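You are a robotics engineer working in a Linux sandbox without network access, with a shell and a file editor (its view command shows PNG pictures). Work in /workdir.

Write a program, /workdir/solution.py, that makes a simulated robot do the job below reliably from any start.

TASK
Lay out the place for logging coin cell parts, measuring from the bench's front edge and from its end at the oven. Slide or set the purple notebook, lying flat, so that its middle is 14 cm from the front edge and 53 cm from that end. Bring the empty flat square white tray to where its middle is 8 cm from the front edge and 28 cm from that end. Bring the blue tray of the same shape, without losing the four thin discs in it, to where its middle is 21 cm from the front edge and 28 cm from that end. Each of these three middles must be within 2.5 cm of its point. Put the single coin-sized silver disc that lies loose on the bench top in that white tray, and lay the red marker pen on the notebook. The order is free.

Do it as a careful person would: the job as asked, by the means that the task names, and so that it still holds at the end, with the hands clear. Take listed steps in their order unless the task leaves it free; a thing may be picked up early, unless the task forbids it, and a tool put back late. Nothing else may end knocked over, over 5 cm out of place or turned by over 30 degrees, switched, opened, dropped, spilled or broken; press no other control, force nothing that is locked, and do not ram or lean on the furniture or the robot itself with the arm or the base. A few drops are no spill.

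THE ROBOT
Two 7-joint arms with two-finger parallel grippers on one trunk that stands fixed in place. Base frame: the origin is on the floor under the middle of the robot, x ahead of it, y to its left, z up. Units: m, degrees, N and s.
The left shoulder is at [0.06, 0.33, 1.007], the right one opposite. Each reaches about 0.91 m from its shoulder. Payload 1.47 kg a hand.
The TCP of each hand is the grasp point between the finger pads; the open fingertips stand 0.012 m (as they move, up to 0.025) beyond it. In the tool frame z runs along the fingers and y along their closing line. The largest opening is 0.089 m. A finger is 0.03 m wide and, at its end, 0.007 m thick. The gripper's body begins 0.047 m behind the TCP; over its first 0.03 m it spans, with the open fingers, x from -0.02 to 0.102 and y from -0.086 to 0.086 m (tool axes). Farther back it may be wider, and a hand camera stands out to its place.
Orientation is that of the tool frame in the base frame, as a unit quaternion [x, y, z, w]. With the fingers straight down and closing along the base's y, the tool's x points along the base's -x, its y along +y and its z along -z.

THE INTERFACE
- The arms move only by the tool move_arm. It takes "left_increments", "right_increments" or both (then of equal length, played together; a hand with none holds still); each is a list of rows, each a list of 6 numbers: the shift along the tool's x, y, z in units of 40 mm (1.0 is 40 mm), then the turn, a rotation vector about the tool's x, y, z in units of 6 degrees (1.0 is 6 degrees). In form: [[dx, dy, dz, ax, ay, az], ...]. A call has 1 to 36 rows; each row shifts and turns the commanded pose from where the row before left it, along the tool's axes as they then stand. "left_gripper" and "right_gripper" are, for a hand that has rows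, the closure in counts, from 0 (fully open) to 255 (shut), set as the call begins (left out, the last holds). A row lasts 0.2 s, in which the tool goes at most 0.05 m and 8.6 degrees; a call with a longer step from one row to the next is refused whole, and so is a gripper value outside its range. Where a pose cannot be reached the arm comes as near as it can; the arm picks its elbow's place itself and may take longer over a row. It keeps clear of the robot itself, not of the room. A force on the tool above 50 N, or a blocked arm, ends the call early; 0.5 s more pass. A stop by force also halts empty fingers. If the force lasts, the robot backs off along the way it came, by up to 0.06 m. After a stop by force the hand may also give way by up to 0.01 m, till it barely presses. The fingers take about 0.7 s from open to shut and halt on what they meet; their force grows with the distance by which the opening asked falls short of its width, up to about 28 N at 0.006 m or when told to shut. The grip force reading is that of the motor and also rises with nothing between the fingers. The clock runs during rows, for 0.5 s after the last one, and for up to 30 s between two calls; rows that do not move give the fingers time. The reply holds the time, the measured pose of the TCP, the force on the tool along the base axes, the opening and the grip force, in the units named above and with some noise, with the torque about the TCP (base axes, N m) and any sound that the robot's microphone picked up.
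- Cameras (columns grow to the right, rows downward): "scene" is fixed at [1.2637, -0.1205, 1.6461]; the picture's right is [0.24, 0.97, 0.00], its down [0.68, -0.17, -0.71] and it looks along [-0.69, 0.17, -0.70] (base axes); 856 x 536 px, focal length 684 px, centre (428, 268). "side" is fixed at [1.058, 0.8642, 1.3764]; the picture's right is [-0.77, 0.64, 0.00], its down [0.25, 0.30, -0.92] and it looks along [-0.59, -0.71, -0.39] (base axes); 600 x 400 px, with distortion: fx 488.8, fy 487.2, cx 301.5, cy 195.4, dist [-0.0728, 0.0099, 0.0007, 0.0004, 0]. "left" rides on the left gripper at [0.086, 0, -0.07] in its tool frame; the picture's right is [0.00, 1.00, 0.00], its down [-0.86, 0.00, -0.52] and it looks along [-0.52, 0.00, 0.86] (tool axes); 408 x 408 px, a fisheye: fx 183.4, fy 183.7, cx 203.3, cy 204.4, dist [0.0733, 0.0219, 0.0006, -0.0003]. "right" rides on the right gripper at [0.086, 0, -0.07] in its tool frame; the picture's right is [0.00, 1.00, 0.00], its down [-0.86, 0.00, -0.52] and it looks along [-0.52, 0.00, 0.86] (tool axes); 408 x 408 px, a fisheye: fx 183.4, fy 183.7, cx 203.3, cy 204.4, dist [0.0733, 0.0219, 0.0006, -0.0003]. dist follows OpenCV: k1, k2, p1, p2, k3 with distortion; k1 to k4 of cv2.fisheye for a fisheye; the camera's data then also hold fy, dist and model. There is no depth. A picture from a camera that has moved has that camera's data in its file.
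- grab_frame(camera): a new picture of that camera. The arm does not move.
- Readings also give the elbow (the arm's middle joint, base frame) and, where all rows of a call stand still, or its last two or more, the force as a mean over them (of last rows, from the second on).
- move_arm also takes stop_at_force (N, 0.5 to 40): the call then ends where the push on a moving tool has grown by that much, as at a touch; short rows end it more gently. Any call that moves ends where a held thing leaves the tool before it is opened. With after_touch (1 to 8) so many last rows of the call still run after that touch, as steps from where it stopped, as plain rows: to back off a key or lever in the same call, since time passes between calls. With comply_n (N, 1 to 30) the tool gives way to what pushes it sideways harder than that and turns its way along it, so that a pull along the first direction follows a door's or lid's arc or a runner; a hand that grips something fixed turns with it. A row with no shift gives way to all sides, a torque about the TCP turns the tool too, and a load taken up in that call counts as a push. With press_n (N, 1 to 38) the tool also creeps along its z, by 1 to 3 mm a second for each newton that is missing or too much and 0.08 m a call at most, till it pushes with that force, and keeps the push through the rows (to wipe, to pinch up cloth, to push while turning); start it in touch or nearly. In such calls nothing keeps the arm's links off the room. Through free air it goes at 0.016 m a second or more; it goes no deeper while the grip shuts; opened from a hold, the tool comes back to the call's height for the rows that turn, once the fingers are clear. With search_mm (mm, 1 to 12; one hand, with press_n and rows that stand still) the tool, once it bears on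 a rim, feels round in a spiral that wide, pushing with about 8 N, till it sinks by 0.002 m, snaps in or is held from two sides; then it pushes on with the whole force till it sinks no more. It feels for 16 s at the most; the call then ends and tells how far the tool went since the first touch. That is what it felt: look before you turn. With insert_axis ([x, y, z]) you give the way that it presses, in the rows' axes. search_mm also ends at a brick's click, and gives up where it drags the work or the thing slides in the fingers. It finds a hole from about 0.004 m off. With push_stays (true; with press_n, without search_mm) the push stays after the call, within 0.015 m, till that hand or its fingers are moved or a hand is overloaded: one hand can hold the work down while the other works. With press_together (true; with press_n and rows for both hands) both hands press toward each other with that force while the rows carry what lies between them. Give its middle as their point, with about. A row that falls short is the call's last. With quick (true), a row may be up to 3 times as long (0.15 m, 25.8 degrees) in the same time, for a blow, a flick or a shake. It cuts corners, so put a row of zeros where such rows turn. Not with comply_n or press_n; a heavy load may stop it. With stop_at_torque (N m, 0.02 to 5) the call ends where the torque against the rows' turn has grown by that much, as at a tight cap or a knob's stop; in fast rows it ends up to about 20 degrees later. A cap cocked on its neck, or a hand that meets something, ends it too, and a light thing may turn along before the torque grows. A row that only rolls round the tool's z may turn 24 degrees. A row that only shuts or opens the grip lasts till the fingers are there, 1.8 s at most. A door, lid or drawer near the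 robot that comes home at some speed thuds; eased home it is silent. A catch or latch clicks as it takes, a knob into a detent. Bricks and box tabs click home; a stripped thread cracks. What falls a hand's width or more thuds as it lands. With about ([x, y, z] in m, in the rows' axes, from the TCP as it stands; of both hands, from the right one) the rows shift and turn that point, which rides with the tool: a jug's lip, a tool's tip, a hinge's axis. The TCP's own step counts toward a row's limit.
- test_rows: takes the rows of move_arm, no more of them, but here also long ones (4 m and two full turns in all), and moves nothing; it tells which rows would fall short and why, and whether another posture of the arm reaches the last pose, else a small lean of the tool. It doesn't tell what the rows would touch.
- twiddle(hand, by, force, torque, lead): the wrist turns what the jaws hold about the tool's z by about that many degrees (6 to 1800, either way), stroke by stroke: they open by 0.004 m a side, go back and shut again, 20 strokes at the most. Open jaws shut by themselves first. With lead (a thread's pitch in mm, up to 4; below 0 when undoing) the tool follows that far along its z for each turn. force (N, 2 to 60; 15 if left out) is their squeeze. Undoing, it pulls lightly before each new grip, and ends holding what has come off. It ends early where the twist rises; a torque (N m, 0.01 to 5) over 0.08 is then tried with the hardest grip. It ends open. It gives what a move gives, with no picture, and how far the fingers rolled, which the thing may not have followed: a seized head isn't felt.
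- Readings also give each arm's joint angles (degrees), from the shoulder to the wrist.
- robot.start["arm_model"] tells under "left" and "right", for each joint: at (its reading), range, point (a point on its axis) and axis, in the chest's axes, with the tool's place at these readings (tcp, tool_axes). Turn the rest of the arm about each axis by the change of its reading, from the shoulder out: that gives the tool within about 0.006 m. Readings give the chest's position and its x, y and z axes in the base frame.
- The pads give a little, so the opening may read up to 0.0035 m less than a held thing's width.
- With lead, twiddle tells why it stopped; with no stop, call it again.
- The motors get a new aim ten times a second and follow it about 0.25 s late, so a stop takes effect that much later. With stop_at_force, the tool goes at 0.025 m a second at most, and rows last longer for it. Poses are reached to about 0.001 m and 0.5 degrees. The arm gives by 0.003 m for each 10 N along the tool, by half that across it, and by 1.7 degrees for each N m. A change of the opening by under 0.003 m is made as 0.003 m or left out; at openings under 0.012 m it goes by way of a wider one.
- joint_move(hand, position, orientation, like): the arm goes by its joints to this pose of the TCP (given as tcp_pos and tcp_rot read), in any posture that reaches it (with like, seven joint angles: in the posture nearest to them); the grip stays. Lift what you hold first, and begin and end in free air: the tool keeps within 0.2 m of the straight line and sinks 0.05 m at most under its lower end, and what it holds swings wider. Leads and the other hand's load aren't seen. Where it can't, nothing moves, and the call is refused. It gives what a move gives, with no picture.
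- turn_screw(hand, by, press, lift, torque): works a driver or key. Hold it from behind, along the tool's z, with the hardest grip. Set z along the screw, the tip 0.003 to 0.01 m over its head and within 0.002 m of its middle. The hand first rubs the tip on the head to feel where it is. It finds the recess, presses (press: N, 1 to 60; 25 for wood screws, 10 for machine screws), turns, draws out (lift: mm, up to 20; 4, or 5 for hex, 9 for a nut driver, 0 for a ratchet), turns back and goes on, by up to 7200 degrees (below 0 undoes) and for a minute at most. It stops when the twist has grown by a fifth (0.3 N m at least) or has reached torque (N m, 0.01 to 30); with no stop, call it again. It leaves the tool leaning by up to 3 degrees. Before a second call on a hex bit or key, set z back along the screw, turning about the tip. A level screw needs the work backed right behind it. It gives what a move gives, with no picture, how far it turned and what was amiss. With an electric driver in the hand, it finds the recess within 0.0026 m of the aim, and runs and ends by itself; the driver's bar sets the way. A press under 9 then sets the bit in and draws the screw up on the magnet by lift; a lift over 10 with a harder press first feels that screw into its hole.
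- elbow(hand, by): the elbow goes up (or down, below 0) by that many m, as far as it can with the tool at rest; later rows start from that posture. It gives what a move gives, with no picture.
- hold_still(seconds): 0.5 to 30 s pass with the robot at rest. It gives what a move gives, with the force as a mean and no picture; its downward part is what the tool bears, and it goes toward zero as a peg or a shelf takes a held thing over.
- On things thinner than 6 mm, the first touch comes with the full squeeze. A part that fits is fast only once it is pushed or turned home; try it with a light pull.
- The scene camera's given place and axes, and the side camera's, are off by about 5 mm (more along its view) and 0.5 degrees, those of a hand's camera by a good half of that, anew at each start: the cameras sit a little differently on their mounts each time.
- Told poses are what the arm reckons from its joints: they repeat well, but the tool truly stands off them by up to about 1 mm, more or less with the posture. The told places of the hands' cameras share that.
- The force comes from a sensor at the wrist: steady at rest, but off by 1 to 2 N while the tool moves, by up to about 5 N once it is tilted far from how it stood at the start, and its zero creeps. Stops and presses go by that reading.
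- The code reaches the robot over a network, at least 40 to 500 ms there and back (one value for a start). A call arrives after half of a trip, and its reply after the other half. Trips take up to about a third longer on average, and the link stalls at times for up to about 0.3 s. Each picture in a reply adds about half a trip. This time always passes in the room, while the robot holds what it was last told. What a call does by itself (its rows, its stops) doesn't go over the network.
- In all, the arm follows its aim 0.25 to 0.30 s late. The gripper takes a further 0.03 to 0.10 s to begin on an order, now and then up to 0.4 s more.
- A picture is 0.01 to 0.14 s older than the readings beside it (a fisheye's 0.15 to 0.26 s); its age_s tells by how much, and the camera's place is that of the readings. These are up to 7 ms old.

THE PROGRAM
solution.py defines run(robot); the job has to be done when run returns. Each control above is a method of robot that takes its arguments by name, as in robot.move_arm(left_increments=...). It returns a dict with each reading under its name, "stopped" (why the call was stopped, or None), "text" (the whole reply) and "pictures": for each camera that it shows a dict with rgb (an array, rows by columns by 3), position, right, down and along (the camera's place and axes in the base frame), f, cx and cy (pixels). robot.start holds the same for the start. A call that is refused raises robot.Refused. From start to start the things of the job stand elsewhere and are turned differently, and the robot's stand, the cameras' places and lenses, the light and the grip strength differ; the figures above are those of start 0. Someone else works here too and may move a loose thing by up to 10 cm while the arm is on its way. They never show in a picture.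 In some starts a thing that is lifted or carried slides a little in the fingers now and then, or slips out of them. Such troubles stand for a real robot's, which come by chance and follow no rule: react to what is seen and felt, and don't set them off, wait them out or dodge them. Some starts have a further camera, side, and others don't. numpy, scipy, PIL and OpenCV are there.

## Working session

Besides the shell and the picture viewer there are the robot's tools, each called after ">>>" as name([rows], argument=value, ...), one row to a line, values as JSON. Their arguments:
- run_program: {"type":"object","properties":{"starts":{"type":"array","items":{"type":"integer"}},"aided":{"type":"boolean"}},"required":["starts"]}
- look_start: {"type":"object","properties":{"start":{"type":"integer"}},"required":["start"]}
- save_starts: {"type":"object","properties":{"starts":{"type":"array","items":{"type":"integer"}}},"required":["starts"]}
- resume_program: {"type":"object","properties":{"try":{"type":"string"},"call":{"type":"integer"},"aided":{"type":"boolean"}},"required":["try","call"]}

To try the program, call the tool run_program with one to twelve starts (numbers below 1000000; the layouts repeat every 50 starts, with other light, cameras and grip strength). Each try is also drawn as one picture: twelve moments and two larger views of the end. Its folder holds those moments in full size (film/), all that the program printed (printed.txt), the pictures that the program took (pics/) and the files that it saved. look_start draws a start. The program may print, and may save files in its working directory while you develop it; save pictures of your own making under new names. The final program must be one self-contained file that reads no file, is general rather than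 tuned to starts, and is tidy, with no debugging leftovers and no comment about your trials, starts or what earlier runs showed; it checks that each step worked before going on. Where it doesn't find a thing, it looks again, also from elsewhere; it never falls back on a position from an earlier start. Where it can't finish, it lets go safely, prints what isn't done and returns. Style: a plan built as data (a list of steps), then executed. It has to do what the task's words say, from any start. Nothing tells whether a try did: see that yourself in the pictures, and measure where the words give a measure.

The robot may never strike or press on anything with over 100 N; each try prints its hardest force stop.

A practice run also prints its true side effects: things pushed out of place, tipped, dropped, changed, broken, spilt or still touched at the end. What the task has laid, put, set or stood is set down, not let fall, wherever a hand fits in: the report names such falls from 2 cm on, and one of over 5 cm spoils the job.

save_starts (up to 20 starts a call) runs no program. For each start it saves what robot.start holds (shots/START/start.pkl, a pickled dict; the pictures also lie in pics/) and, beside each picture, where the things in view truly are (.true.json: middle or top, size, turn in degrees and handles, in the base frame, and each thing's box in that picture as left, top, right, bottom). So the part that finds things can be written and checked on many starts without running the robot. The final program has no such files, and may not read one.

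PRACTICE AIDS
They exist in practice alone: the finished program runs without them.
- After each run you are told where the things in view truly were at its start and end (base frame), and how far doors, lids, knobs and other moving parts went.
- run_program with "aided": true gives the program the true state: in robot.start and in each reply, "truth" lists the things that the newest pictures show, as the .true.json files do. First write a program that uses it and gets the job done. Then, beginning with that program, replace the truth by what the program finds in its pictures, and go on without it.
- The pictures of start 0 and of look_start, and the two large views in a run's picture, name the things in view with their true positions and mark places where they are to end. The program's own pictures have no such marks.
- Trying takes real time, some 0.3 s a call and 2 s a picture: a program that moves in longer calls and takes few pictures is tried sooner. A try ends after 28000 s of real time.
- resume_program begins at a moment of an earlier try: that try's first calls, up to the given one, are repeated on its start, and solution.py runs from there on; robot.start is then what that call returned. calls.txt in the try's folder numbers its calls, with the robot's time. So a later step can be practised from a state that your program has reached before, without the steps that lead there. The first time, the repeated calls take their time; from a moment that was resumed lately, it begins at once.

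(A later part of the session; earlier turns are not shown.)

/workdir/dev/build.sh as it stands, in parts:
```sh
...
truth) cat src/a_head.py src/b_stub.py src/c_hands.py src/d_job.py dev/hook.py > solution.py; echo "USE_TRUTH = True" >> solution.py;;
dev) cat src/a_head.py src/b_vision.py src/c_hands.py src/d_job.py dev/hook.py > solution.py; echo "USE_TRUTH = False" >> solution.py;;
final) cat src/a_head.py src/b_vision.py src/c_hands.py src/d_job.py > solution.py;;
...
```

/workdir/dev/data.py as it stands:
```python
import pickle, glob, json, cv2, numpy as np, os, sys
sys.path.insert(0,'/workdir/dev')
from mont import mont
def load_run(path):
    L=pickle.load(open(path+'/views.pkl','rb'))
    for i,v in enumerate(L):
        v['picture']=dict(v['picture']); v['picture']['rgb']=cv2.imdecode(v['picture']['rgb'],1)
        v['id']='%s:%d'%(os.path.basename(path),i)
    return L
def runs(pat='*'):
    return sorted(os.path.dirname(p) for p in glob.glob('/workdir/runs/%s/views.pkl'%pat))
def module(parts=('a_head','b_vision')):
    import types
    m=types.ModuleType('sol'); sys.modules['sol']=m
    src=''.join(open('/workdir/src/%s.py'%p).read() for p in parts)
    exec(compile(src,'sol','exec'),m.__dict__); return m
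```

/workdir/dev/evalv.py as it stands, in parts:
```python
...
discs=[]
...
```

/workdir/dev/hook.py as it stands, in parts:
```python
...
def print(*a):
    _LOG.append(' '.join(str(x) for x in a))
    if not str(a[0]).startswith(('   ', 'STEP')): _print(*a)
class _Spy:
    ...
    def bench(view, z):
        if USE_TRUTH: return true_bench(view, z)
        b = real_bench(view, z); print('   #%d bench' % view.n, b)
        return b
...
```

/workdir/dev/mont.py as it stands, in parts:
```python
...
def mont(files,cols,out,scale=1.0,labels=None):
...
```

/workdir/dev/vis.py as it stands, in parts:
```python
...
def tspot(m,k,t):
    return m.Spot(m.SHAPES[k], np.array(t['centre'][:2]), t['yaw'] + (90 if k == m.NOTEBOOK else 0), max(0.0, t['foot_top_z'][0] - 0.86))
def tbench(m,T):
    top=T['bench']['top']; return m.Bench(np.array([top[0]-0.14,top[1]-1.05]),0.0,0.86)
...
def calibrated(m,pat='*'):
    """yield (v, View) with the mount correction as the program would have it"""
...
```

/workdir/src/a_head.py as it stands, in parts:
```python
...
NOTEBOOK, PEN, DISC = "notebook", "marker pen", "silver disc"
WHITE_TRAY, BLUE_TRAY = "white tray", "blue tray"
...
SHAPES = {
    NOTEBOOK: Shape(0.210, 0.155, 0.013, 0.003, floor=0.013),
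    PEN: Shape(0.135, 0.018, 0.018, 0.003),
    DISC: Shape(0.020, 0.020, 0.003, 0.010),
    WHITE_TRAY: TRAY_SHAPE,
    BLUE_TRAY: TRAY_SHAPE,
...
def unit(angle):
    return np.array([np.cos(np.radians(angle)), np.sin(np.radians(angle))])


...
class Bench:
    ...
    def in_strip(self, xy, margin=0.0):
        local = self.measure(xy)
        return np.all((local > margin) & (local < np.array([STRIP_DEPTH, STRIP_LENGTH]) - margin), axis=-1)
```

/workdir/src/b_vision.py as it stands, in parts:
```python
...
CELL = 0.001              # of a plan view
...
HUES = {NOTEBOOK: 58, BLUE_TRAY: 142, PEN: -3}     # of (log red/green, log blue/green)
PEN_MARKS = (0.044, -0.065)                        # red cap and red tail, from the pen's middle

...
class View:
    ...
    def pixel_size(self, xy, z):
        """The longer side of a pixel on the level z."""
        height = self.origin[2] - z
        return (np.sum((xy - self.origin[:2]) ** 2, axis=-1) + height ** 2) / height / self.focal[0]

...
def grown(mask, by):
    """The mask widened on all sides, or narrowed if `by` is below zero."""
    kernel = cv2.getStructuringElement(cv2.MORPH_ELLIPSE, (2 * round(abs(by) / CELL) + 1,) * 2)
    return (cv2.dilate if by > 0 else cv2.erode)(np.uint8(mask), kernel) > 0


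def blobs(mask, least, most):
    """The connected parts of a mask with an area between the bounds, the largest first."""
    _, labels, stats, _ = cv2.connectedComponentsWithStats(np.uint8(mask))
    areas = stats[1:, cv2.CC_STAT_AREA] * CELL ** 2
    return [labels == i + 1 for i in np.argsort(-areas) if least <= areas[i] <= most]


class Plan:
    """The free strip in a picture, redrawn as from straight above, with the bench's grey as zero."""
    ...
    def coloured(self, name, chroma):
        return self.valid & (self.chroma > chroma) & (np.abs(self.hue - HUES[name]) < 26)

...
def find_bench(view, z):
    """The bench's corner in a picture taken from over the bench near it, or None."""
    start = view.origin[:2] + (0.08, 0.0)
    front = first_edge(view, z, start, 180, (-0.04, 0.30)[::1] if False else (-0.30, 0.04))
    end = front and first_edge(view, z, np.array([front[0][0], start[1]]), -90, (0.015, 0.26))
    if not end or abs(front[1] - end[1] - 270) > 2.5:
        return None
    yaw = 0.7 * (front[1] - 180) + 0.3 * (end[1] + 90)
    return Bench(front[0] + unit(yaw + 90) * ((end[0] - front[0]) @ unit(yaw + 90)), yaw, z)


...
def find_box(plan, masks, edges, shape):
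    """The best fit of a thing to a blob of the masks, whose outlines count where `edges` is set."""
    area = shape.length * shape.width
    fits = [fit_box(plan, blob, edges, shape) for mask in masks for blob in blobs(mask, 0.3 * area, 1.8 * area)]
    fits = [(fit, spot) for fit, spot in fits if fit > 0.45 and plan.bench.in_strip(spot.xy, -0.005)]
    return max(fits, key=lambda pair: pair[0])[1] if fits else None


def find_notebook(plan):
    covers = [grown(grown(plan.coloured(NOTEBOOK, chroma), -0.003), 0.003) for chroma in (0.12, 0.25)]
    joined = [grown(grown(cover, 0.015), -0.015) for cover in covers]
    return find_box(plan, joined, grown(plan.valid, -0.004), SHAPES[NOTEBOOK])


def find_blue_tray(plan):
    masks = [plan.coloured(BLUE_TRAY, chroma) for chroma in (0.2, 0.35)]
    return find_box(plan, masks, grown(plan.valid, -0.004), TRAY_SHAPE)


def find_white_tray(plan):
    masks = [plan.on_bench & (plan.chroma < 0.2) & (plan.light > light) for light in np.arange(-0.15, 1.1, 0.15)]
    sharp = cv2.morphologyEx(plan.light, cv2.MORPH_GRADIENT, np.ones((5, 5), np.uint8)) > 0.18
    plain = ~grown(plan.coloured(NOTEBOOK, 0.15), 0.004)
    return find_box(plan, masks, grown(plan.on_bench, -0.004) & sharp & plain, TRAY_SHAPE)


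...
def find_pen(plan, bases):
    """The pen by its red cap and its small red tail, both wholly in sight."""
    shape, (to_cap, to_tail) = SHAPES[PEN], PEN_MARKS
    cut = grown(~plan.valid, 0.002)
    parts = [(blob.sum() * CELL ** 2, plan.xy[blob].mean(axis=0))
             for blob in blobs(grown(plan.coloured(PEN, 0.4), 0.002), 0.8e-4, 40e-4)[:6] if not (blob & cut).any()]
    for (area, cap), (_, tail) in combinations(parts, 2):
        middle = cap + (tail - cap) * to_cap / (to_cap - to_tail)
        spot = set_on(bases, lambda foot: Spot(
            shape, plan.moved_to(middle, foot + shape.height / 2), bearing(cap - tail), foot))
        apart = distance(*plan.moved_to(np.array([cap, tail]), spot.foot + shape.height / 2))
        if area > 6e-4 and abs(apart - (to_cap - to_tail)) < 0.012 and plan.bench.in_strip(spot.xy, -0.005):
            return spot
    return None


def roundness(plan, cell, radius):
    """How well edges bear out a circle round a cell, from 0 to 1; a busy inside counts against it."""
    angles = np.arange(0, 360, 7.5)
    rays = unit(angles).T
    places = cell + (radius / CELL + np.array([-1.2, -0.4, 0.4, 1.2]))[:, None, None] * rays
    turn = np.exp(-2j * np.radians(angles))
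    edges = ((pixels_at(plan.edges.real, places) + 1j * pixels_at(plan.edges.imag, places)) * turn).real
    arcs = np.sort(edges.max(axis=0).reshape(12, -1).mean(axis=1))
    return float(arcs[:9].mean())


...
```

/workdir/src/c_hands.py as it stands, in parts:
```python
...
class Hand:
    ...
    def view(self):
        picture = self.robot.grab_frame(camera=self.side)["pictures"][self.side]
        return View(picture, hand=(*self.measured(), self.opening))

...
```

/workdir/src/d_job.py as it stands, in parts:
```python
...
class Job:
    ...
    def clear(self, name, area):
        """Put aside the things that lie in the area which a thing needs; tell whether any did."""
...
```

```bash
cd /workdir && ls runs/007_start2; cp runs/007_start2/printed.txt runs/007_start2/log.txt; python3 dev/evalv.py '*' 7
```

```text
calls.txt
film
film.png
pics
printed.txt
solution.py
views.pkl
007_start2:0 (array([ 2.3, -0.2]), -0.13, array([ 3.5, -0.5]))
007_start2:1 (array([ 3.6, -0.6]), -0.16, array([ 5.1, -1. ]))
008_start10:0 (array([1. , 1.7]), -0.25, array([3.3, 1.1]))
008_start10:1 (array([1.8, 1.3]), -0.22, array([3.8, 0.8]))
008_start12:0 (array([3.5, 0.2]), 0.2, array([1.6, 0.7]))
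008_start12:1 (array([1.8, 0.4]), -0.2, array([ 3.6, -0.1]))
008_start24:0 (array([3.3, 0.8]), 0.55, array([-1.8,  2.1]))
008_start24:1 (array([2.3, 1.8]), 0.37, array([-1.1,  2.7]))
008_start3:0 (array([3.7, 4.3]), 0.05, array([3.2, 4.4]))
008_start3:1 (array([4.1, 2.6]), 0.12, array([2.9, 2.9]))
008_start4:0 (array([2.5, 3. ]), 0.17, array([0.9, 3.4]))
008_start4:1 (array([0.7, 2.4]), -0.13, array([1.8, 2. ]))
008_start5:0 (array([5.6, 1.8]), 0.28, array([3. , 2.5]))
008_start5:1 (array([3.8, 2.4]), -0.06, array([4.4, 2.3]))
008_start6:0 (array([-0.2,  1.7]), -0.25, array([2.1, 1.1]))
008_start6:1 (array([0. , 3.1]), -0.24, array([2.2, 2.5]))
008_start7:0 (array([3.4, 2.3]), 0.2, array([1.6, 2.8]))
008_start7:1 (array([3.3, 1.4]), 0.19, array([1.6, 1.9]))
008_start8:0 (array([2.4, 1.4]), 0.42, array([-1.4,  2.4]))
008_start8:1 (array([3. , 0.1]), 0.57, array([-2.3,  1.5]))
time 0.4492357703191893 0.9209902286529541
notebook     px 0.0-1.5 found 65/65 (+7) err med 2.8 p90 6.8 max 7.7
notebook     px 1.5-2.5 found 9/9 (+5) err med 3.3 p90 5.7 max 6.4
notebook     px 2.5-9.0 found 12/12 (+3) err med 4.0 p90 7.4 max 9.7
   missed []
   bad [('start2:18', 0.76, 1.1, [0.0, -7.0], -1, 0.0), ('start2:32', 0.92, 1.4, [2.0, -7.0], 1, 0.0), ('start2:33', 0.86, 2.7, [5.0, 7.0], 0, 0.0), ('start3:17', 0.9, 2.8, [4.0, 9.0], 0, 0.0), ('start7:18', 0.91, 1.4, [3.0, -7.0], 0, 0.0)]
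marker pen   px 0.0-1.5 found 44/47 (+0) err med 2.9 p90 4.4 max 6.7
marker pen   px 1.5-2.5 found 28/35 (+0) err med 2.3 p90 3.7 max 23.3
marker pen   px 2.5-9.0 found 23/27 (+0) err med 2.6 p90 3.2 max 3.5
   missed [('start2:23', 0.82, 1.2), ('start2:28', 0.92, 2.0), ('start24:17', 0.84, 2.1), ('start3:4', 1.0, 1.0), ('start4:7', 1.0, 1.9), ('start5:15', 1.0, 1.9), ('start6:8', 0.84, 1.1), ('start6:15', 1.0, 2.4), ('start7:7', 1.0, 1.9), ('start8:14', 1.0, 2.4)]
   bad [('start12:10', 1.0, 1.1, [-3.0, 3.0], -1, 0.005), ('start12:16', 1.0, 1.4, [0.0, 2.0], -1, 0.005), ('start12:17', 1.0, 2.7, [-1.0, 2.0], -1, 0.005), ('start12:20', 1.0, 1.4, [-0.0, 3.0], -1, 0.005), ('start12:21', 1.0, 2.7, [-1.0, 3.0], -1, 0.005), ('start4:10', 1.0, 1.2, [-3.0, 2.0], -1, 0.005), ('start4:19', 1.0, 1.4, [-0.0, 2.0], 0, 0.005), ('start4:20', 1.0, 2.7, [-0.0, 3.0], -1, 0.005), ('start7:14', 1.0, 2.3, [-16.0, 16.0], 0, -0.013)]
white tray   px 0.0-1.5 found 43/43 (+1) err med 1.4 p90 2.7 max 4.8
white tray   px 1.5-2.5 found 36/36 (+13) err med 2.1 p90 4.0 max 16.1
white tray   px 2.5-9.0 found 18/18 (+7) err med 3.3 p90 6.6 max 12.1
   missed []
   bad [('start12:9', 0.5, 2.2, [-10.0, -13.0], 0, 0.0), ('start3:8', 0.64, 3.0, [3.0, 12.0], -1, 0.0), ('start4:2', 1.0, 3.3, [-5.0, -11.0], 0, 0.0), ('start7:8', 0.47, 2.2, [1.0, 8.0], 0, 0.0)]
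blue tray    px 0.0-1.5 found 42/42 (+12) err med 1.3 p90 3.8 max 5.5
blue tray    px 1.5-2.5 found 26/26 (+5) err med 1.8 p90 3.9 max 5.6
blue tray    px 2.5-9.0 found 21/21 (+7) err med 3.3 p90 4.7 max 5.8
   missed []
   bad []
```

```bash
cd /workdir && python3 - <<'EOF'
import sys; sys.path.insert(0,'/workdir/dev')
from vis import *
D=pickle.load(open('/tmp/discs.pkl','rb'))
def f(d): return '%-16s err %5.1f vote %.2f best %.2f r %.1f inner %.2f chr %.2f px %.1f noise %.4f %s'%(d['id'],d['err']*1000,d['vote'],d['best'],d['r']*1000,d['inner'],d['chroma'],d['px']*1000,d['noise'],d['in'])
T=[d for d in D if d['err']<0.008]; F=[d for d in D if d['err']>=0.008]
print(len(T),len(F))
print('TRUE worst'); [print(f(d)) for d in sorted(T,key=lambda d:d['best'])[:22]]
print('FALSE best, not blue'); [print(f(d)) for d in sorted([d for d in F if 'blue tray' not in d['in']],key=lambda d:-d['best'])[:25]]
print('FALSE best, blue'); [print(f(d)) for d in sorted([d for d in F if 'blue tray' in d['in']],key=lambda d:-d['best'])[:8]]
print('true r fine',np.unique([d['r'] for d in T if d['px']<0.0015],return_counts=True))
print('thin r fine',np.unique([d['r'] for d in F if d['px']<0.0015 and 'blue tray' in d['in'] and max(d['rs'])>0.5],return_counts=True))
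m=module()
ims=[]
for v,V in calibrated(m):
    if v['id'][4:] in ('start3:4','start4:7','start5:15','start6:15','start7:7','start8:14','start2:28','start6:8'):
        P=m.Plan(V,tbench(m,v['T'])); s=tspot(m,m.PEN,v['T'][m.PEN])
        im=np.clip(np.exp(P.light)*90,0,255).astype(np.uint8); im=np.dstack([im]*3); im[P.coloured(m.PEN,0.4)]=(0,0,255); im[~P.valid]//=3
        r,c=np.unravel_index(np.linalg.norm(P.xy-s.xy,axis=-1).argmin(),P.light.shape)
        ims.append(np.pad(im,((100,100),(100,100),(0,0)))[r:r+200,c:c+200])
mont(ims,4,'dev/m1.png',2)
EOF
```

```text
142 13354
TRUE worst
008_start24:22   err   3.2 vote 0.16 best 0.18 r 8.5 inner 0.09 chr 0.03 px 1.6 noise 0.0168 ['white tray']
008_start6:20    err   2.2 vote 0.21 best 0.19 r 10.5 inner 0.13 chr 0.02 px 1.6 noise 0.0090 ['white tray']
008_start6:20    err   4.1 vote 0.28 best 0.27 r 10.5 inner 0.19 chr 0.02 px 1.6 noise 0.0090 ['white tray']
007_start2:33    err   1.0 vote 0.33 best 0.39 r 10.5 inner 0.12 chr 0.05 px 1.6 noise 0.0119 ['white tray']
008_start4:7     err   3.2 vote 0.37 best 0.41 r 10.5 inner 0.16 chr 0.09 px 2.0 noise 0.0176 []
008_start10:0    err   1.0 vote 0.41 best 0.42 r 8.0 inner 0.15 chr 0.08 px 2.0 noise 0.0171 []
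008_start3:17    err   2.2 vote 0.36 best 0.43 r 9.0 inner 0.18 chr 0.01 px 1.7 noise 0.0093 ['white tray']
008_start5:20    err   2.8 vote 0.41 best 0.46 r 10.5 inner 0.30 chr 0.04 px 1.6 noise 0.0097 ['white tray']
008_start7:19    err   2.8 vote 0.38 best 0.47 r 9.0 inner 0.17 chr 0.03 px 1.7 noise 0.0115 ['white tray']
007_start2:22    err   2.2 vote 0.43 best 0.47 r 11.0 inner 0.13 chr 0.12 px 1.9 noise 0.0122 []
008_start8:25    err   5.0 vote 0.41 best 0.49 r 9.0 inner 0.02 chr 0.07 px 1.7 noise 0.0107 ['white tray']
008_start24:10   err   1.0 vote 0.45 best 0.51 r 11.0 inner 0.25 chr 0.11 px 1.9 noise 0.0108 []
008_start4:1     err   5.1 vote 0.47 best 0.52 r 10.5 inner 0.42 chr 0.09 px 3.4 noise 0.0146 []
008_start8:22    err   5.4 vote 0.46 best 0.53 r 10.5 inner 0.07 chr 0.07 px 1.2 noise 0.0105 ['white tray']
008_start4:5     err   0.0 vote 0.48 best 0.55 r 10.0 inner 0.36 chr 0.08 px 3.7 noise 0.0193 []
008_start4:5     err   6.1 vote 0.45 best 0.56 r 9.5 inner 0.33 chr 0.07 px 3.6 noise 0.0193 []
008_start4:9     err   1.0 vote 0.51 best 0.58 r 9.0 inner 0.17 chr 0.12 px 1.1 noise 0.0199 []
008_start8:23    err   5.8 vote 0.50 best 0.58 r 10.5 inner 0.10 chr 0.04 px 1.2 noise 0.0113 ['white tray']
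008_start7:7     err   1.4 vote 0.51 best 0.58 r 10.5 inner 0.34 chr 0.08 px 2.1 noise 0.0080 []
008_start10:1    err   6.0 vote 0.52 best 0.58 r 10.5 inner 0.23 chr 0.11 px 2.6 noise 0.0146 []
008_start5:1     err   6.1 vote 0.55 best 0.59 r 10.0 inner 0.42 chr 0.11 px 3.1 noise 0.0088 []
008_start7:7     err   5.0 vote 0.51 best 0.59 r 10.5 inner 0.41 chr 0.08 px 2.1 noise 0.0080 []
FALSE best, not blue
008_start3:7     err  11.4 vote 0.70 best 0.81 r 11.0 inner 0.55 chr 0.08 px 3.5 noise 0.0083 []
008_start24:0    err 252.1 vote 0.77 best 0.80 r 9.5 inner 0.75 chr 0.99 px 2.9 noise 0.0147 ['marker pen']
008_start24:1    err 251.1 vote 0.79 best 0.79 r 9.0 inner 0.65 chr 1.03 px 3.7 noise 0.0144 ['marker pen']
008_start7:18    err 291.9 vote 0.51 best 0.74 r 8.0 inner 0.80 chr 0.12 px 1.4 noise 0.0083 ['notebook', 'marker pen']
008_start10:16   err 287.8 vote 0.48 best 0.73 r 8.5 inner 0.75 chr 0.14 px 1.4 noise 0.0086 ['notebook', 'marker pen']
008_start12:16   err 199.5 vote 0.47 best 0.73 r 8.0 inner 0.79 chr 0.14 px 1.4 noise 0.0073 ['notebook', 'marker pen']
008_start12:20   err 297.9 vote 0.44 best 0.71 r 7.5 inner 0.81 chr 0.14 px 1.4 noise 0.0073 ['notebook', 'marker pen']
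008_start6:19    err 290.2 vote 0.47 best 0.70 r 8.5 inner 0.78 chr 0.14 px 1.3 noise 0.0079 ['notebook', 'marker pen']
008_start3:8     err 158.5 vote 0.58 best 0.69 r 9.5 inner 0.82 chr 0.69 px 0.8 noise 0.0095 ['marker pen']
007_start2:32    err 288.6 vote 0.44 best 0.69 r 8.5 inner 0.69 chr 0.14 px 1.4 noise 0.0131 ['notebook', 'marker pen']
008_start5:19    err 293.8 vote 0.45 best 0.66 r 8.5 inner 0.79 chr 0.14 px 1.4 noise 0.0083 ['notebook', 'marker pen']
008_start24:11   err  88.3 vote 0.56 best 0.65 r 10.0 inner 0.83 chr 0.73 px 0.8 noise 0.0123 ['marker pen']
008_start8:8     err  73.5 vote 0.55 best 0.65 r 9.0 inner 0.84 chr 0.63 px 0.8 noise 0.0093 ['marker pen']
008_start8:2     err  72.8 vote 0.58 best 0.64 r 8.5 inner 0.89 chr 0.66 px 1.4 noise 0.0080 ['marker pen']
008_start6:6     err 489.4 vote 0.41 best 0.63 r 9.5 inner 0.91 chr 0.21 px 1.2 noise 0.0082 ['notebook']
008_start24:7    err  88.3 vote 0.52 best 0.63 r 9.5 inner 0.84 chr 0.70 px 0.8 noise 0.0112 ['marker pen']
008_start3:6     err 641.6 vote 0.38 best 0.62 r 9.0 inner 0.93 chr 0.24 px 1.2 noise 0.0089 ['notebook']
008_start3:9     err 334.8 vote 0.54 best 0.62 r 10.0 inner 0.81 chr 0.74 px 0.9 noise 0.0089 ['notebook', 'marker pen']
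008_start4:19    err 288.0 vote 0.42 best 0.62 r 8.0 inner 0.64 chr 0.12 px 1.4 noise 0.0192 ['notebook', 'marker pen']
008_start10:6    err 406.7 vote 0.40 best 0.62 r 9.0 inner 0.88 chr 0.19 px 1.2 noise 0.0088 ['notebook']
008_start7:6     err 405.6 vote 0.38 best 0.61 r 9.5 inner 0.87 chr 0.18 px 1.2 noise 0.0099 ['notebook']
008_start8:9     err 189.2 vote 0.51 best 0.61 r 10.0 inner 0.84 chr 0.79 px 0.9 noise 0.0082 ['notebook', 'marker pen']
008_start8:6     err 405.6 vote 0.39 best 0.60 r 9.0 inner 0.91 chr 0.21 px 1.2 noise 0.0091 ['notebook']
008_start5:20    err 264.9 vote 0.52 best 0.59 r 11.0 inner 0.62 chr 0.14 px 2.6 noise 0.0097 ['notebook', 'marker pen']
008_start6:7     err 179.0 vote 0.39 best 0.59 r 9.5 inner 0.85 chr 0.17 px 1.4 noise 0.0071 ['notebook']
FALSE best, blue
008_start6:12    err 203.6 vote 0.93 best 0.98 r 7.5 inner 0.16 chr 0.02 px 1.7 noise 0.0078 ['blue tray']
008_start6:12    err 187.5 vote 0.90 best 0.98 r 8.5 inner 0.27 chr 0.02 px 1.6 noise 0.0078 ['blue tray']
008_start8:1     err 223.3 vote 0.89 best 0.98 r 7.5 inner 0.52 chr 0.02 px 2.2 noise 0.0096 ['blue tray']
008_start6:13    err 189.0 vote 0.82 best 0.98 r 7.5 inner 0.35 chr 0.09 px 0.9 noise 0.0097 ['blue tray']
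008_start8:1     err 213.8 vote 0.87 best 0.98 r 7.0 inner 0.56 chr 0.03 px 2.0 noise 0.0096 ['blue tray']
007_start2:1     err 225.3 vote 0.89 best 0.98 r 8.0 inner 0.30 chr 0.04 px 2.3 noise 0.0101 ['blue tray']
008_start6:20    err 114.1 vote 0.90 best 0.98 r 7.5 inner 0.54 chr 0.04 px 1.4 noise 0.0090 ['blue tray']
008_start3:14    err 187.3 vote 0.81 best 0.98 r 7.5 inner 0.42 chr 0.08 px 1.0 noise 0.0085 ['blue tray']
true r fine (array([0.0085, 0.009 , 0.0095, 0.01  , 0.0105, 0.011 , 0.0115, 0.012 ]), array([ 5,  3, 15,  5, 22,  3,  1,  1]))
thin r fine (array([0.007 , 0.0075, 0.008 , 0.0085, 0.009 , 0.0095, 0.011 ]), array([ 13, 112,  16,  49,   6,   2,   1]))
```

View /workdir/dev/m1.png

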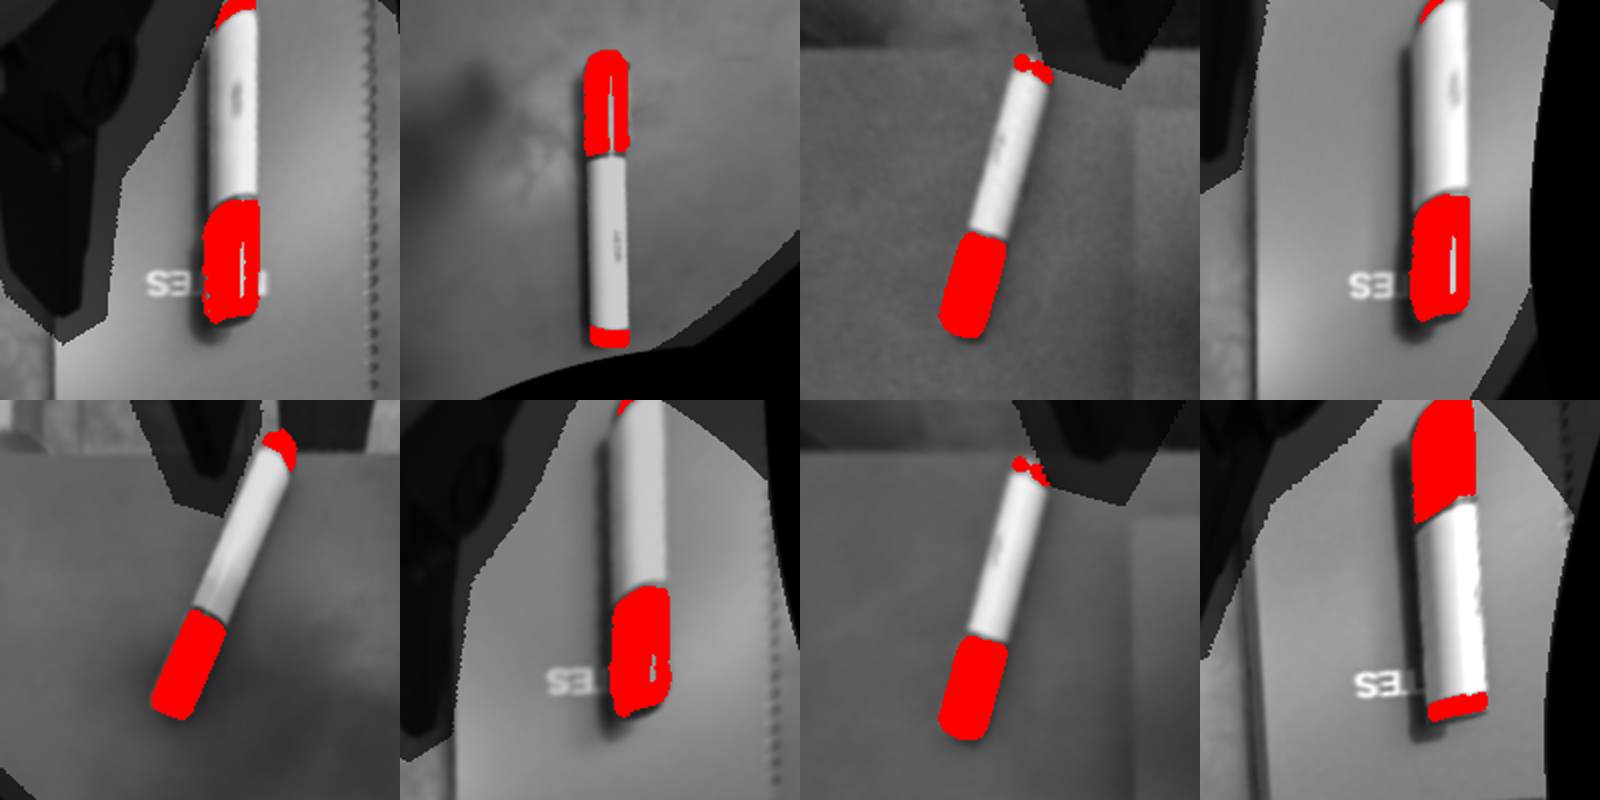

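```bash
cd /workdir && python3 - <<'EOF'
import sys; sys.path.insert(0,'/workdir/dev')
from vis import *
D=pickle.load(open('/tmp/discs.pkl','rb'))
for d in D: d['s']=d['best']-0.6*d['inner']
def f(d): return '%-16s err %5.1f s %.2f vote %.2f best %.2f r %.1f inner %.2f chr %.2f px %.1f noise %.4f %s'%(d['id'],d['err']*1000,d['s'],d['vote'],d['best'],d['r']*1000,d['inner'],d['chroma'],d['px']*1000,d['noise'],d['in'])
T={}
for d in D:
    if d['err']<0.012 and (d['id'] not in T or d['s']>T[d['id']]['s']): T[d['id']]=d
T=list(T.values()); F=[d for d in D if d['err']>=0.012 and d['chroma']<0.25]
print('TRUE worst'); [print(f(d)) for d in sorted(T,key=lambda d:d['s'])[:22]]
print(np.percentile([d['s'] for d in T if d['px']<0.0015],[0,5,25,50,75]))
print('FALSE best, not blue'); [print(f(d)) for d in sorted([d for d in F if 'blue tray' not in d['in']],key=lambda d:-d['s'])[:15]]
print('FALSE best, free'); [print(f(d)) for d in sorted([d for d in F if not d['in']],key=lambda d:-d['s'])[:8]]
EOF
```

```text
TRUE worst
008_start24:22   err   3.2 s 0.12 vote 0.16 best 0.18 r 8.5 inner 0.09 chr 0.03 px 1.6 noise 0.0168 ['white tray']
008_start6:20    err   4.1 s 0.15 vote 0.28 best 0.27 r 10.5 inner 0.19 chr 0.02 px 1.6 noise 0.0090 ['white tray']
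008_start5:20    err   2.8 s 0.28 vote 0.41 best 0.46 r 10.5 inner 0.30 chr 0.04 px 1.6 noise 0.0097 ['white tray']
008_start4:7     err   3.2 s 0.32 vote 0.37 best 0.41 r 10.5 inner 0.16 chr 0.09 px 2.0 noise 0.0176 []
007_start2:33    err   1.0 s 0.32 vote 0.33 best 0.39 r 10.5 inner 0.12 chr 0.05 px 1.6 noise 0.0119 ['white tray']
008_start3:17    err   2.2 s 0.32 vote 0.36 best 0.43 r 9.0 inner 0.18 chr 0.01 px 1.7 noise 0.0093 ['white tray']
008_start10:0    err   1.0 s 0.33 vote 0.41 best 0.42 r 8.0 inner 0.15 chr 0.08 px 2.0 noise 0.0171 []
008_start12:9    err   2.2 s 0.35 vote 0.64 best 0.74 r 10.5 inner 0.64 chr 0.07 px 3.5 noise 0.0083 []
008_start24:10   err   1.0 s 0.36 vote 0.45 best 0.51 r 11.0 inner 0.25 chr 0.11 px 1.9 noise 0.0108 []
008_start4:5     err   6.1 s 0.36 vote 0.45 best 0.56 r 9.5 inner 0.33 chr 0.07 px 3.6 noise 0.0193 []
008_start7:19    err   2.8 s 0.36 vote 0.38 best 0.47 r 9.0 inner 0.17 chr 0.03 px 1.7 noise 0.0115 ['white tray']
008_start7:7     err   1.4 s 0.38 vote 0.51 best 0.58 r 10.5 inner 0.34 chr 0.08 px 2.1 noise 0.0080 []
008_start4:1     err   2.2 s 0.39 vote 0.52 best 0.60 r 9.5 inner 0.35 chr 0.09 px 3.5 noise 0.0146 []
007_start2:22    err   2.2 s 0.39 vote 0.43 best 0.47 r 11.0 inner 0.13 chr 0.12 px 1.9 noise 0.0122 []
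008_start6:7     err   2.8 s 0.40 vote 0.55 best 0.59 r 10.0 inner 0.31 chr 0.10 px 2.1 noise 0.0071 []
008_start5:1     err   1.4 s 0.41 vote 0.60 best 0.65 r 10.5 inner 0.39 chr 0.11 px 3.2 noise 0.0088 []
008_start5:0     err   1.0 s 0.43 vote 0.60 best 0.64 r 10.5 inner 0.34 chr 0.08 px 2.3 noise 0.0085 []
008_start10:1    err   6.0 s 0.45 vote 0.52 best 0.58 r 10.5 inner 0.23 chr 0.11 px 2.6 noise 0.0146 []
008_start7:12    err   2.0 s 0.45 vote 0.74 best 0.84 r 10.5 inner 0.64 chr 0.11 px 1.1 noise 0.0089 []
008_start4:0     err   2.2 s 0.46 vote 0.52 best 0.59 r 9.0 inner 0.22 chr 0.09 px 2.6 noise 0.0153 []
008_start4:16    err   6.4 s 0.47 vote 0.57 best 0.67 r 10.5 inner 0.33 chr 0.06 px 2.5 noise 0.0143 ['white tray']
008_start3:7     err  11.4 s 0.47 vote 0.70 best 0.81 r 11.0 inner 0.55 chr 0.08 px 3.5 noise 0.0083 []
[0.45486152 0.49418772 0.60240385 0.6758641  0.77371565]
FALSE best, not blue
008_start12:2    err 139.7 s 0.47 vote 0.56 best 0.48 r 9.5 inner 0.01 chr 0.04 px 1.9 noise 0.0073 ['marker pen']
008_start12:8    err 187.1 s 0.47 vote 0.52 best 0.48 r 9.0 inner 0.02 chr 0.03 px 1.7 noise 0.0082 ['marker pen']
008_start4:10    err 231.2 s 0.45 vote 0.57 best 0.50 r 11.0 inner 0.08 chr 0.06 px 1.8 noise 0.0175 ['notebook', 'marker pen']
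008_start6:2     err 234.3 s 0.45 vote 0.54 best 0.46 r 9.0 inner 0.02 chr 0.03 px 1.9 noise 0.0075 ['marker pen']
008_start4:4     err 200.4 s 0.43 vote 0.44 best 0.43 r 9.0 inner 0.01 chr 0.07 px 1.7 noise 0.0182 ['marker pen']
008_start6:7     err 232.0 s 0.43 vote 0.52 best 0.43 r 9.0 inner 0.02 chr 0.03 px 2.1 noise 0.0071 ['marker pen']
007_start2:25    err 219.1 s 0.42 vote 0.58 best 0.52 r 8.5 inner 0.16 chr 0.06 px 1.6 noise 0.0129 ['notebook', 'marker pen']
008_start12:7    err 144.9 s 0.42 vote 0.52 best 0.43 r 9.0 inner 0.03 chr 0.04 px 2.1 noise 0.0067 ['marker pen']
008_start10:2    err 155.2 s 0.41 vote 0.50 best 0.42 r 9.0 inner 0.02 chr 0.04 px 2.0 noise 0.0153 ['marker pen']
008_start4:9     err 195.0 s 0.40 vote 0.45 best 0.46 r 9.0 inner 0.11 chr 0.05 px 1.7 noise 0.0199 ['marker pen']
008_start6:7     err 169.0 s 0.39 vote 0.51 best 0.40 r 9.0 inner 0.01 chr 0.03 px 1.9 noise 0.0071 ['marker pen']
008_start3:5     err 899.2 s 0.39 vote 0.33 best 0.45 r 13.0 inner 0.11 chr 0.01 px 3.2 noise 0.0070 []
008_start10:2    err  93.0 s 0.39 vote 0.46 best 0.40 r 9.5 inner 0.02 chr 0.04 px 1.6 noise 0.0153 ['marker pen']
008_start3:3     err 898.3 s 0.38 vote 0.30 best 0.44 r 13.0 inner 0.10 chr 0.01 px 3.3 noise 0.0075 []
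008_start12:2    err 172.2 s 0.38 vote 0.45 best 0.39 r 9.5 inner 0.03 chr 0.04 px 1.6 noise 0.0073 ['marker pen']
FALSE best, free
008_start3:5     err 899.2 s 0.39 vote 0.33 best 0.45 r 13.0 inner 0.11 chr 0.01 px 3.2 noise 0.0070 []
008_start3:3     err 898.3 s 0.38 vote 0.30 best 0.44 r 13.0 inner 0.10 chr 0.01 px 3.3 noise 0.0075 []
008_start7:1     err 332.5 s 0.36 vote 0.41 best 0.42 r 10.0 inner 0.10 chr 0.03 px 1.7 noise 0.0103 []
008_start6:5     err 726.0 s 0.33 vote 0.30 best 0.39 r 10.0 inner 0.11 chr 0.01 px 3.1 noise 0.0064 []
008_start12:3    err 598.4 s 0.32 vote 0.29 best 0.36 r 13.0 inner 0.07 chr 0.00 px 3.4 noise 0.0057 []
007_start2:19    err 702.3 s 0.31 vote 0.25 best 0.37 r 11.5 inner 0.10 chr 0.01 px 2.1 noise 0.0109 []
007_start2:11    err 702.3 s 0.30 vote 0.26 best 0.37 r 12.5 inner 0.12 chr 0.01 px 2.1 noise 0.0113 []
008_start3:12    err  73.1 s 0.30 vote 0.40 best 0.42 r 8.5 inner 0.20 chr 0.03 px 1.0 noise 0.0091 []
```

```bash
cd /workdir && python3 - <<'EOF'
p='src/b_vision.py'; s=open(p).read()
i=s.index('def roundness(')
s=s[:i]+'''def circles(plan, diameter):
    """Circles of that size on the strip, as (score from 0 to 1, cell, whether in blue), best first."""
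    tones = cv2.GaussianBlur(plan.tones * np.float32([1, 1.5, 1.5]), (0, 0), 0.6)
    slopes = cv2.Sobel(tones, cv2.CV_32F, 1, 0, scale=1 / 8) + 1j * cv2.Sobel(tones, cv2.CV_32F, 0, 1, scale=1 / 8)
    power = (np.abs(slopes) ** 2).sum(axis=-1)
    grain = 6 * np.median(power[plan.on_bench]) + 0.006 ** 2
    # An edge is kept by its doubled angle, so that dark on light counts like light on dark.
    edges = np.complex64((slopes ** 2).sum(axis=-1) / (power + grain) * plan.valid)
    radius, span = diameter / 2 / CELL, np.arange(-14, 15)
    offsets = span + 1j * span[:, None]
    ring = np.exp(-((np.abs(offsets) - radius) / 1.5) ** 2)
    kernel = np.complex64(ring / ring.sum() * np.exp(2j * np.angle(offsets)))
    votes = cv2.filter2D(edges.real, -1, kernel.real) + cv2.filter2D(edges.imag, -1, kernel.imag)
    peaks = (votes > 0.2) & (votes == cv2.dilate(votes, np.ones((15, 15), np.uint8)))
    peaks &= grown(plan.valid, -diameter / 2) & plan.bench.in_strip(plan.xy)
    rays, blue = unit(np.arange(0, 360, 7.5)).T, plan.coloured(BLUE_TRAY, 0.15)
    found = []
    for cell in np.argwhere(peaks):
        def around(image, *radii):
            rows, columns = np.moveaxis(np.int32(np.round(cell + np.multiply.outer(radii, rays[:, ::-1]))), -1, 0)
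            return image[np.clip(rows, 0, len(image) - 1), np.clip(columns, 0, image.shape[1] - 1)]

        rim = (around(edges, *radius + np.linspace(-1.2, 1.6, 5)) * (rays @ (1, -1j)) ** 2).real.max(axis=0)
        weakest = np.sort(rim.reshape(12, -1).mean(axis=1))[:7].mean()
        inside, outside = np.abs(around(edges, 1, 2.5, 4)).mean(), np.median(np.abs(around(edges, radius + 7)))
        DEBUG.setdefault(diameter, []).append(dict(xy=plan.xy[tuple(cell)], vote=votes[tuple(cell)], arcs=np.sort(rim.reshape(12, -1).mean(axis=1)), inner=inside, outer=outside,
            chroma=around(plan.chroma, 3).mean(), blue=around(blue, radius + 3).mean(), px=plan.view.pixel_size(plan.xy[tuple(cell)], plan.bench.z)))
        if around(plan.chroma, 3).mean() < 0.25:
            found.append((weakest - 0.3 * inside - 0.3 * outside, cell, around(blue, radius + 3).mean() > 0.2))
    return sorted(found, key=lambda circle: -circle[0])


def find_things(view, bench, seen):
    """The things that a picture shows; `seen` tells of those that others may lie on."""
    plan = Plan(view, bench)
    DEBUG.clear()
    found = {NOTEBOOK: find_notebook(plan), BLUE_TRAY: find_blue_tray(plan), WHITE_TRAY: find_white_tray(plan)}
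    bases = {name: spot or seen.get(name) for name, spot in found.items() if spot or name in seen}
    found[PEN] = find_pen(plan, [bases[NOTEBOOK]] if NOTEBOOK in bases else [])
    circles(plan, 0.02); DEBUG['disc'] = DEBUG.get(0.02, [])
    return {name: spot for name, spot in found.items() if spot}
DEBUG = {}

'''
s=s.replace('''"""The pen by its red cap and its small red tail, both wholly in sight."""''','''"""The pen by its red cap, which must be wholly in sight, and its small red tail."""''')
s=s.replace('''    parts = [(blob.sum() * CELL ** 2, plan.xy[blob].mean(axis=0))
             for blob in blobs(grown(plan.coloured(PEN, 0.4), 0.002), 0.8e-4, 40e-4)[:6] if not (blob & cut).any()]
    for (area, cap), (_, tail) in combinations(parts, 2):
''','''    for large, small in combinations(blobs(grown(plan.coloured(PEN, 0.4), 0.002), 0.8e-4, 40e-4)[:6], 2):
        if large.sum() * CELL ** 2 < 6e-4 or (large & cut).any():
            continue
        cap, tail = plan.xy[large].mean(axis=0), plan.xy[small].mean(axis=0)
''').replace("if area > 6e-4 and abs(apart","if abs(apart")
s=s.replace("(-0.04, 0.30)[::1] if False else ","")
s=s.replace('''    return find_box(plan, joined, grown(plan.valid, -0.004), SHAPES[NOTEBOOK])''','''    cover = find_box(plan, joined, grown(plan.valid, -0.004), replace(SHAPES[NOTEBOOK], width=COVER_WIDTH))
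    return cover and replace(cover, shape=SHAPES[NOTEBOOK])''')
s=s.replace("PEN_MARKS =","COVER_WIDTH = 0.148                                # of the notebook without its spiral\nPEN_MARKS =")
open(p,'w').write(s)
EOF
python3 dev/evalv.py '*' 7 | tail -n +21; python3 - <<'EOF'
import sys; sys.path.insert(0,'/workdir/dev')
from vis import *
D=pickle.load(open('/tmp/discs.pkl','rb'))
D=[d for d in D if d['chroma']<0.25 and d['blue']<=0.2]
def f(d): return '%-16s err %5.1f s %.2f vote %.2f arcs %s in %.2f out %.2f px %.1f %s'%(d['id'],d['err']*1000,d['s'],d['vote'],np.round(d['arcs'][:9],1),d['inner'],d['outer'],d['px']*1000,d['in'])
for n in (4,6,8):
  for a,b in ((0.3,0.3),(0.5,0.3),(0.4,0.5),(0.2,0.2)):
    for d in D: d['s']=d['arcs'][:n].mean()-a*d['inner']-b*d['outer']
    T={}
    for d in D:
        if d['err']<0.012 and (d['id'] not in T or d['s']>T[d['id']]['s']): T[d['id']]=d
    T=list(T.values()); F=[d for d in D if d['err']>=0.012]
    fm=np.sort([d['s'] for d in F])[::-1]
    print(n,a,b,'false',np.round(fm[[0,1,5,20]],2),'true fine',np.round(np.percentile([d['s'] for d in T if d['px']<0.00155],[0,5,25,50]),2),'below',sum(d['s']<fm[0] for d in T),len(T))
for d in D: d['s']=d['arcs'][:6].mean()-0.3*d['inner']-0.3*d['outer']
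print('TRUE worst'); [print(f(d)) for d in sorted(T,key=lambda d:d['s'])[:14]]
print('FALSE'); [print(f(d)) for d in sorted(F,key=lambda d:-d['s'])[:10]]
EOF
```

```text
time 0.2618248760700226 0.5183625221252441
notebook     px 0.0-1.5 found 65/65 (+9) err med 3.5 p90 5.8 max 6.9
notebook     px 1.5-2.5 found 9/9 (+6) err med 2.9 p90 4.7 max 5.4
notebook     px 2.5-9.0 found 12/12 (+3) err med 3.9 p90 6.4 max 7.1
   missed []
   bad [('start10:17', 0.91, 2.8, [3.0, -6.0], 0, 0.0)]
marker pen   px 0.0-1.5 found 47/47 (+0) err med 2.7 p90 4.6 max 16.3
marker pen   px 1.5-2.5 found 31/35 (+0) err med 2.2 p90 3.7 max 5.6
marker pen   px 2.5-9.0 found 25/27 (+0) err med 2.7 p90 3.4 max 3.6
   missed [('start24:17', 0.84, 2.1), ('start5:15', 1.0, 1.9), ('start6:15', 1.0, 2.4), ('start8:14', 1.0, 2.4)]
   bad [('start12:10', 1.0, 1.1, [-3.0, 3.0], -1, 0.005), ('start12:16', 1.0, 1.4, [0.0, 2.0], -1, 0.005), ('start12:17', 1.0, 2.7, [-1.0, 2.0], -1, 0.005), ('start12:20', 1.0, 1.4, [-0.0, 3.0], -1, 0.005), ('start12:21', 1.0, 2.7, [-1.0, 3.0], -1, 0.005), ('start4:10', 1.0, 1.2, [-3.0, 2.0], -1, 0.005), ('start4:19', 1.0, 1.4, [-0.0, 2.0], 0, 0.005), ('start4:20', 1.0, 2.7, [-0.0, 3.0], -1, 0.005), ('start6:8', 0.84, 1.1, [-8.0, 14.0], 7, 0.0)]
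white tray   px 0.0-1.5 found 43/43 (+1) err med 1.4 p90 2.7 max 4.8
white tray   px 1.5-2.5 found 36/36 (+13) err med 2.1 p90 4.0 max 16.1
white tray   px 2.5-9.0 found 18/18 (+7) err med 3.3 p90 6.6 max 12.1
   missed []
   bad [('start12:9', 0.5, 2.2, [-10.0, -13.0], 0, 0.0), ('start3:8', 0.64, 3.0, [3.0, 12.0], -1, 0.0), ('start4:2', 1.0, 3.3, [-5.0, -11.0], 0, 0.0), ('start7:8', 0.47, 2.2, [1.0, 8.0], 0, 0.0)]
blue tray    px 0.0-1.5 found 42/42 (+12) err med 1.3 p90 3.8 max 5.5
blue tray    px 1.5-2.5 found 26/26 (+5) err med 1.8 p90 3.9 max 5.6
blue tray    px 2.5-9.0 found 21/21 (+7) err med 3.3 p90 4.7 max 5.8
   missed []
   bad []
4 0.3 0.3 false [0.83 0.82 0.37 0.22] true fine [0.24 0.34 0.55 0.65] below 110 124
4 0.5 0.3 false [0.82 0.81 0.35 0.19] true fine [0.24 0.32 0.5  0.6 ] below 118 124
4 0.4 0.5 false [0.8  0.8  0.34 0.18] true fine [0.23 0.3  0.49 0.58] below 116 124
4 0.2 0.2 false [0.84 0.82 0.39 0.27] true fine [0.25 0.37 0.59 0.71] below 105 124
6 0.3 0.3 false [0.84 0.84 0.38 0.25] true fine [0.36 0.44 0.61 0.67] below 110 124
6 0.5 0.3 false [0.83 0.83 0.35 0.22] true fine [0.36 0.4  0.55 0.62] below 117 124
6 0.4 0.5 false [0.82 0.81 0.35 0.21] true fine [0.35 0.4  0.54 0.62] below 116 124
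6 0.2 0.2 false [0.85 0.84 0.41 0.32] true fine [0.37 0.46 0.64 0.72] below 105 124
8 0.3 0.3 false [0.85 0.84 0.41 0.3 ] true fine [0.49 0.53 0.64 0.7 ] below 112 124
8 0.5 0.3 false [0.85 0.84 0.39 0.27] true fine [0.4  0.48 0.59 0.66] below 118 124
8 0.4 0.5 false [0.84 0.82 0.36 0.26] true fine [0.41 0.47 0.57 0.65] below 117 124
8 0.2 0.2 false [0.86 0.86 0.47 0.38] true fine [0.49 0.54 0.69 0.75] below 103 124
TRUE worst
008_start6:20    err   4.1 s 0.15 vote 0.28 arcs [0.1 0.1 0.1 0.2 0.3 0.4 0.4 0.4 0.5] in 0.12 out 0.02 px 1.6 ['white tray']
008_start3:17    err   2.2 s 0.26 vote 0.36 arcs [0.1 0.2 0.3 0.3 0.4 0.6 0.6 0.7 0.7] in 0.15 out 0.02 px 1.7 ['white tray']
008_start10:0    err   1.0 s 0.27 vote 0.41 arcs [0.1 0.3 0.3 0.3 0.3 0.5 0.6 0.7 0.7] in 0.09 out 0.10 px 2.0 []
007_start2:33    err   1.0 s 0.28 vote 0.33 arcs [0.1 0.2 0.2 0.3 0.5 0.6 0.6 0.6 0.7] in 0.08 out 0.02 px 1.6 ['white tray']
008_start4:7     err   3.2 s 0.29 vote 0.37 arcs [0.3 0.3 0.3 0.4 0.4 0.5 0.6 0.6 0.6] in 0.11 out 0.10 px 2.0 []
008_start5:20    err   2.8 s 0.30 vote 0.41 arcs [0.2 0.3 0.4 0.5 0.5 0.5 0.6 0.6 0.7] in 0.24 out 0.06 px 1.6 ['white tray']
008_start7:19    err   2.8 s 0.34 vote 0.38 arcs [0.2 0.2 0.4 0.4 0.6 0.6 0.6 0.7 0.7] in 0.15 out 0.04 px 1.7 ['white tray']
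007_start2:22    err   2.2 s 0.35 vote 0.43 arcs [0.3 0.3 0.4 0.5 0.5 0.5 0.6 0.6 0.7] in 0.13 out 0.11 px 1.9 []
008_start24:10   err   1.0 s 0.36 vote 0.45 arcs [0.2 0.5 0.5 0.5 0.5 0.6 0.6 0.7 0.7] in 0.20 out 0.15 px 1.9 []
008_start8:22    err   5.4 s 0.36 vote 0.46 arcs [0.2 0.2 0.3 0.3 0.6 0.6 0.9 0.9 0.9] in 0.02 out 0.05 px 1.2 ['white tray']
008_start7:7     err   5.0 s 0.38 vote 0.51 arcs [0.4 0.5 0.5 0.5 0.6 0.6 0.8 0.9 0.9] in 0.33 out 0.13 px 2.1 []
008_start8:25    err   5.0 s 0.38 vote 0.41 arcs [0.2 0.2 0.4 0.5 0.6 0.6 0.6 0.7 0.8] in 0.01 out 0.07 px 1.7 ['white tray']
008_start6:7     err   2.8 s 0.38 vote 0.55 arcs [0.3 0.5 0.6 0.6 0.6 0.6 0.8 0.8 0.8] in 0.31 out 0.19 px 2.1 []
008_start4:5     err   0.0 s 0.39 vote 0.48 arcs [0.3 0.3 0.6 0.6 0.6 0.6 0.7 0.7 0.7] in 0.27 out 0.10 px 3.7 []
FALSE
008_start8:19    err 128.0 s 0.84 vote 0.63 arcs [0.8 0.9 0.9 0.9 0.9 0.9 0.9 0.9 0.9] in 0.02 out 0.10 px 1.1 ['blue tray']
008_start8:19    err 143.8 s 0.84 vote 0.68 arcs [0.8 0.8 0.9 0.9 0.9 0.9 0.9 0.9 0.9] in 0.01 out 0.06 px 1.2 ['blue tray']
008_start7:16    err 184.6 s 0.60 vote 0.54 arcs [0.7 0.7 0.8 0.8 0.8 0.8 0.8 0.8 0.9] in 0.42 out 0.16 px 1.2 ['blue tray']
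008_start12:14   err 332.3 s 0.55 vote 0.46 arcs [0.5 0.6 0.6 0.6 0.6 0.7 0.7 0.8 0.8] in 0.03 out 0.17 px 1.1 ['blue tray']
008_start3:5     err 899.2 s 0.39 vote 0.33 arcs [0.4 0.4 0.4 0.4 0.5 0.5 0.5 0.5 0.5] in 0.12 out 0.08 px 3.2 []
008_start3:3     err 898.3 s 0.38 vote 0.30 arcs [0.4 0.4 0.4 0.4 0.5 0.5 0.5 0.5 0.5] in 0.12 out 0.10 px 3.3 []
008_start7:17    err 147.4 s 0.34 vote 0.43 arcs [0.1 0.3 0.4 0.6 0.6 0.6 0.8 0.8 0.8] in 0.08 out 0.32 px 1.1 ['blue tray']
008_start10:16   err 287.8 s 0.31 vote 0.48 arcs [0.5 0.6 0.6 0.6 0.6 0.7 0.8 0.9 0.9] in 0.75 out 0.24 px 1.4 ['notebook', 'marker pen']
008_start12:17   err 182.9 s 0.31 vote 0.44 arcs [0.2 0.3 0.4 0.6 0.6 0.6 0.7 0.7 0.8] in 0.33 out 0.17 px 2.6 ['notebook', 'marker pen']
008_start6:5     err 726.0 s 0.30 vote 0.30 arcs [0.2 0.4 0.4 0.4 0.4 0.4 0.4 0.4 0.5] in 0.13 out 0.13 px 3.1 []
```

```bash
cd /workdir && python3 - <<'EOF'
import sys; sys.path.insert(0,'/workdir/dev')
from vis import *
m=module()
ims=[];labs=[]
for v,V in calibrated(m):
    if v['id'][4:] in ('start8:19','start7:16','start12:14','start7:17'):
        ims.append(v['picture']['rgb'][...,::-1].copy()); labs.append(v['id'])
        print(v['id'],list(m.find_things(V,tbench(m,v['T']),{})))
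mont(ims,4,'dev/m1.png',1.1,labs)
EOF
```

```text
008_start12:14 ['blue tray']
008_start7:16 ['blue tray']
008_start7:17 ['blue tray']
008_start8:19 ['blue tray']
```

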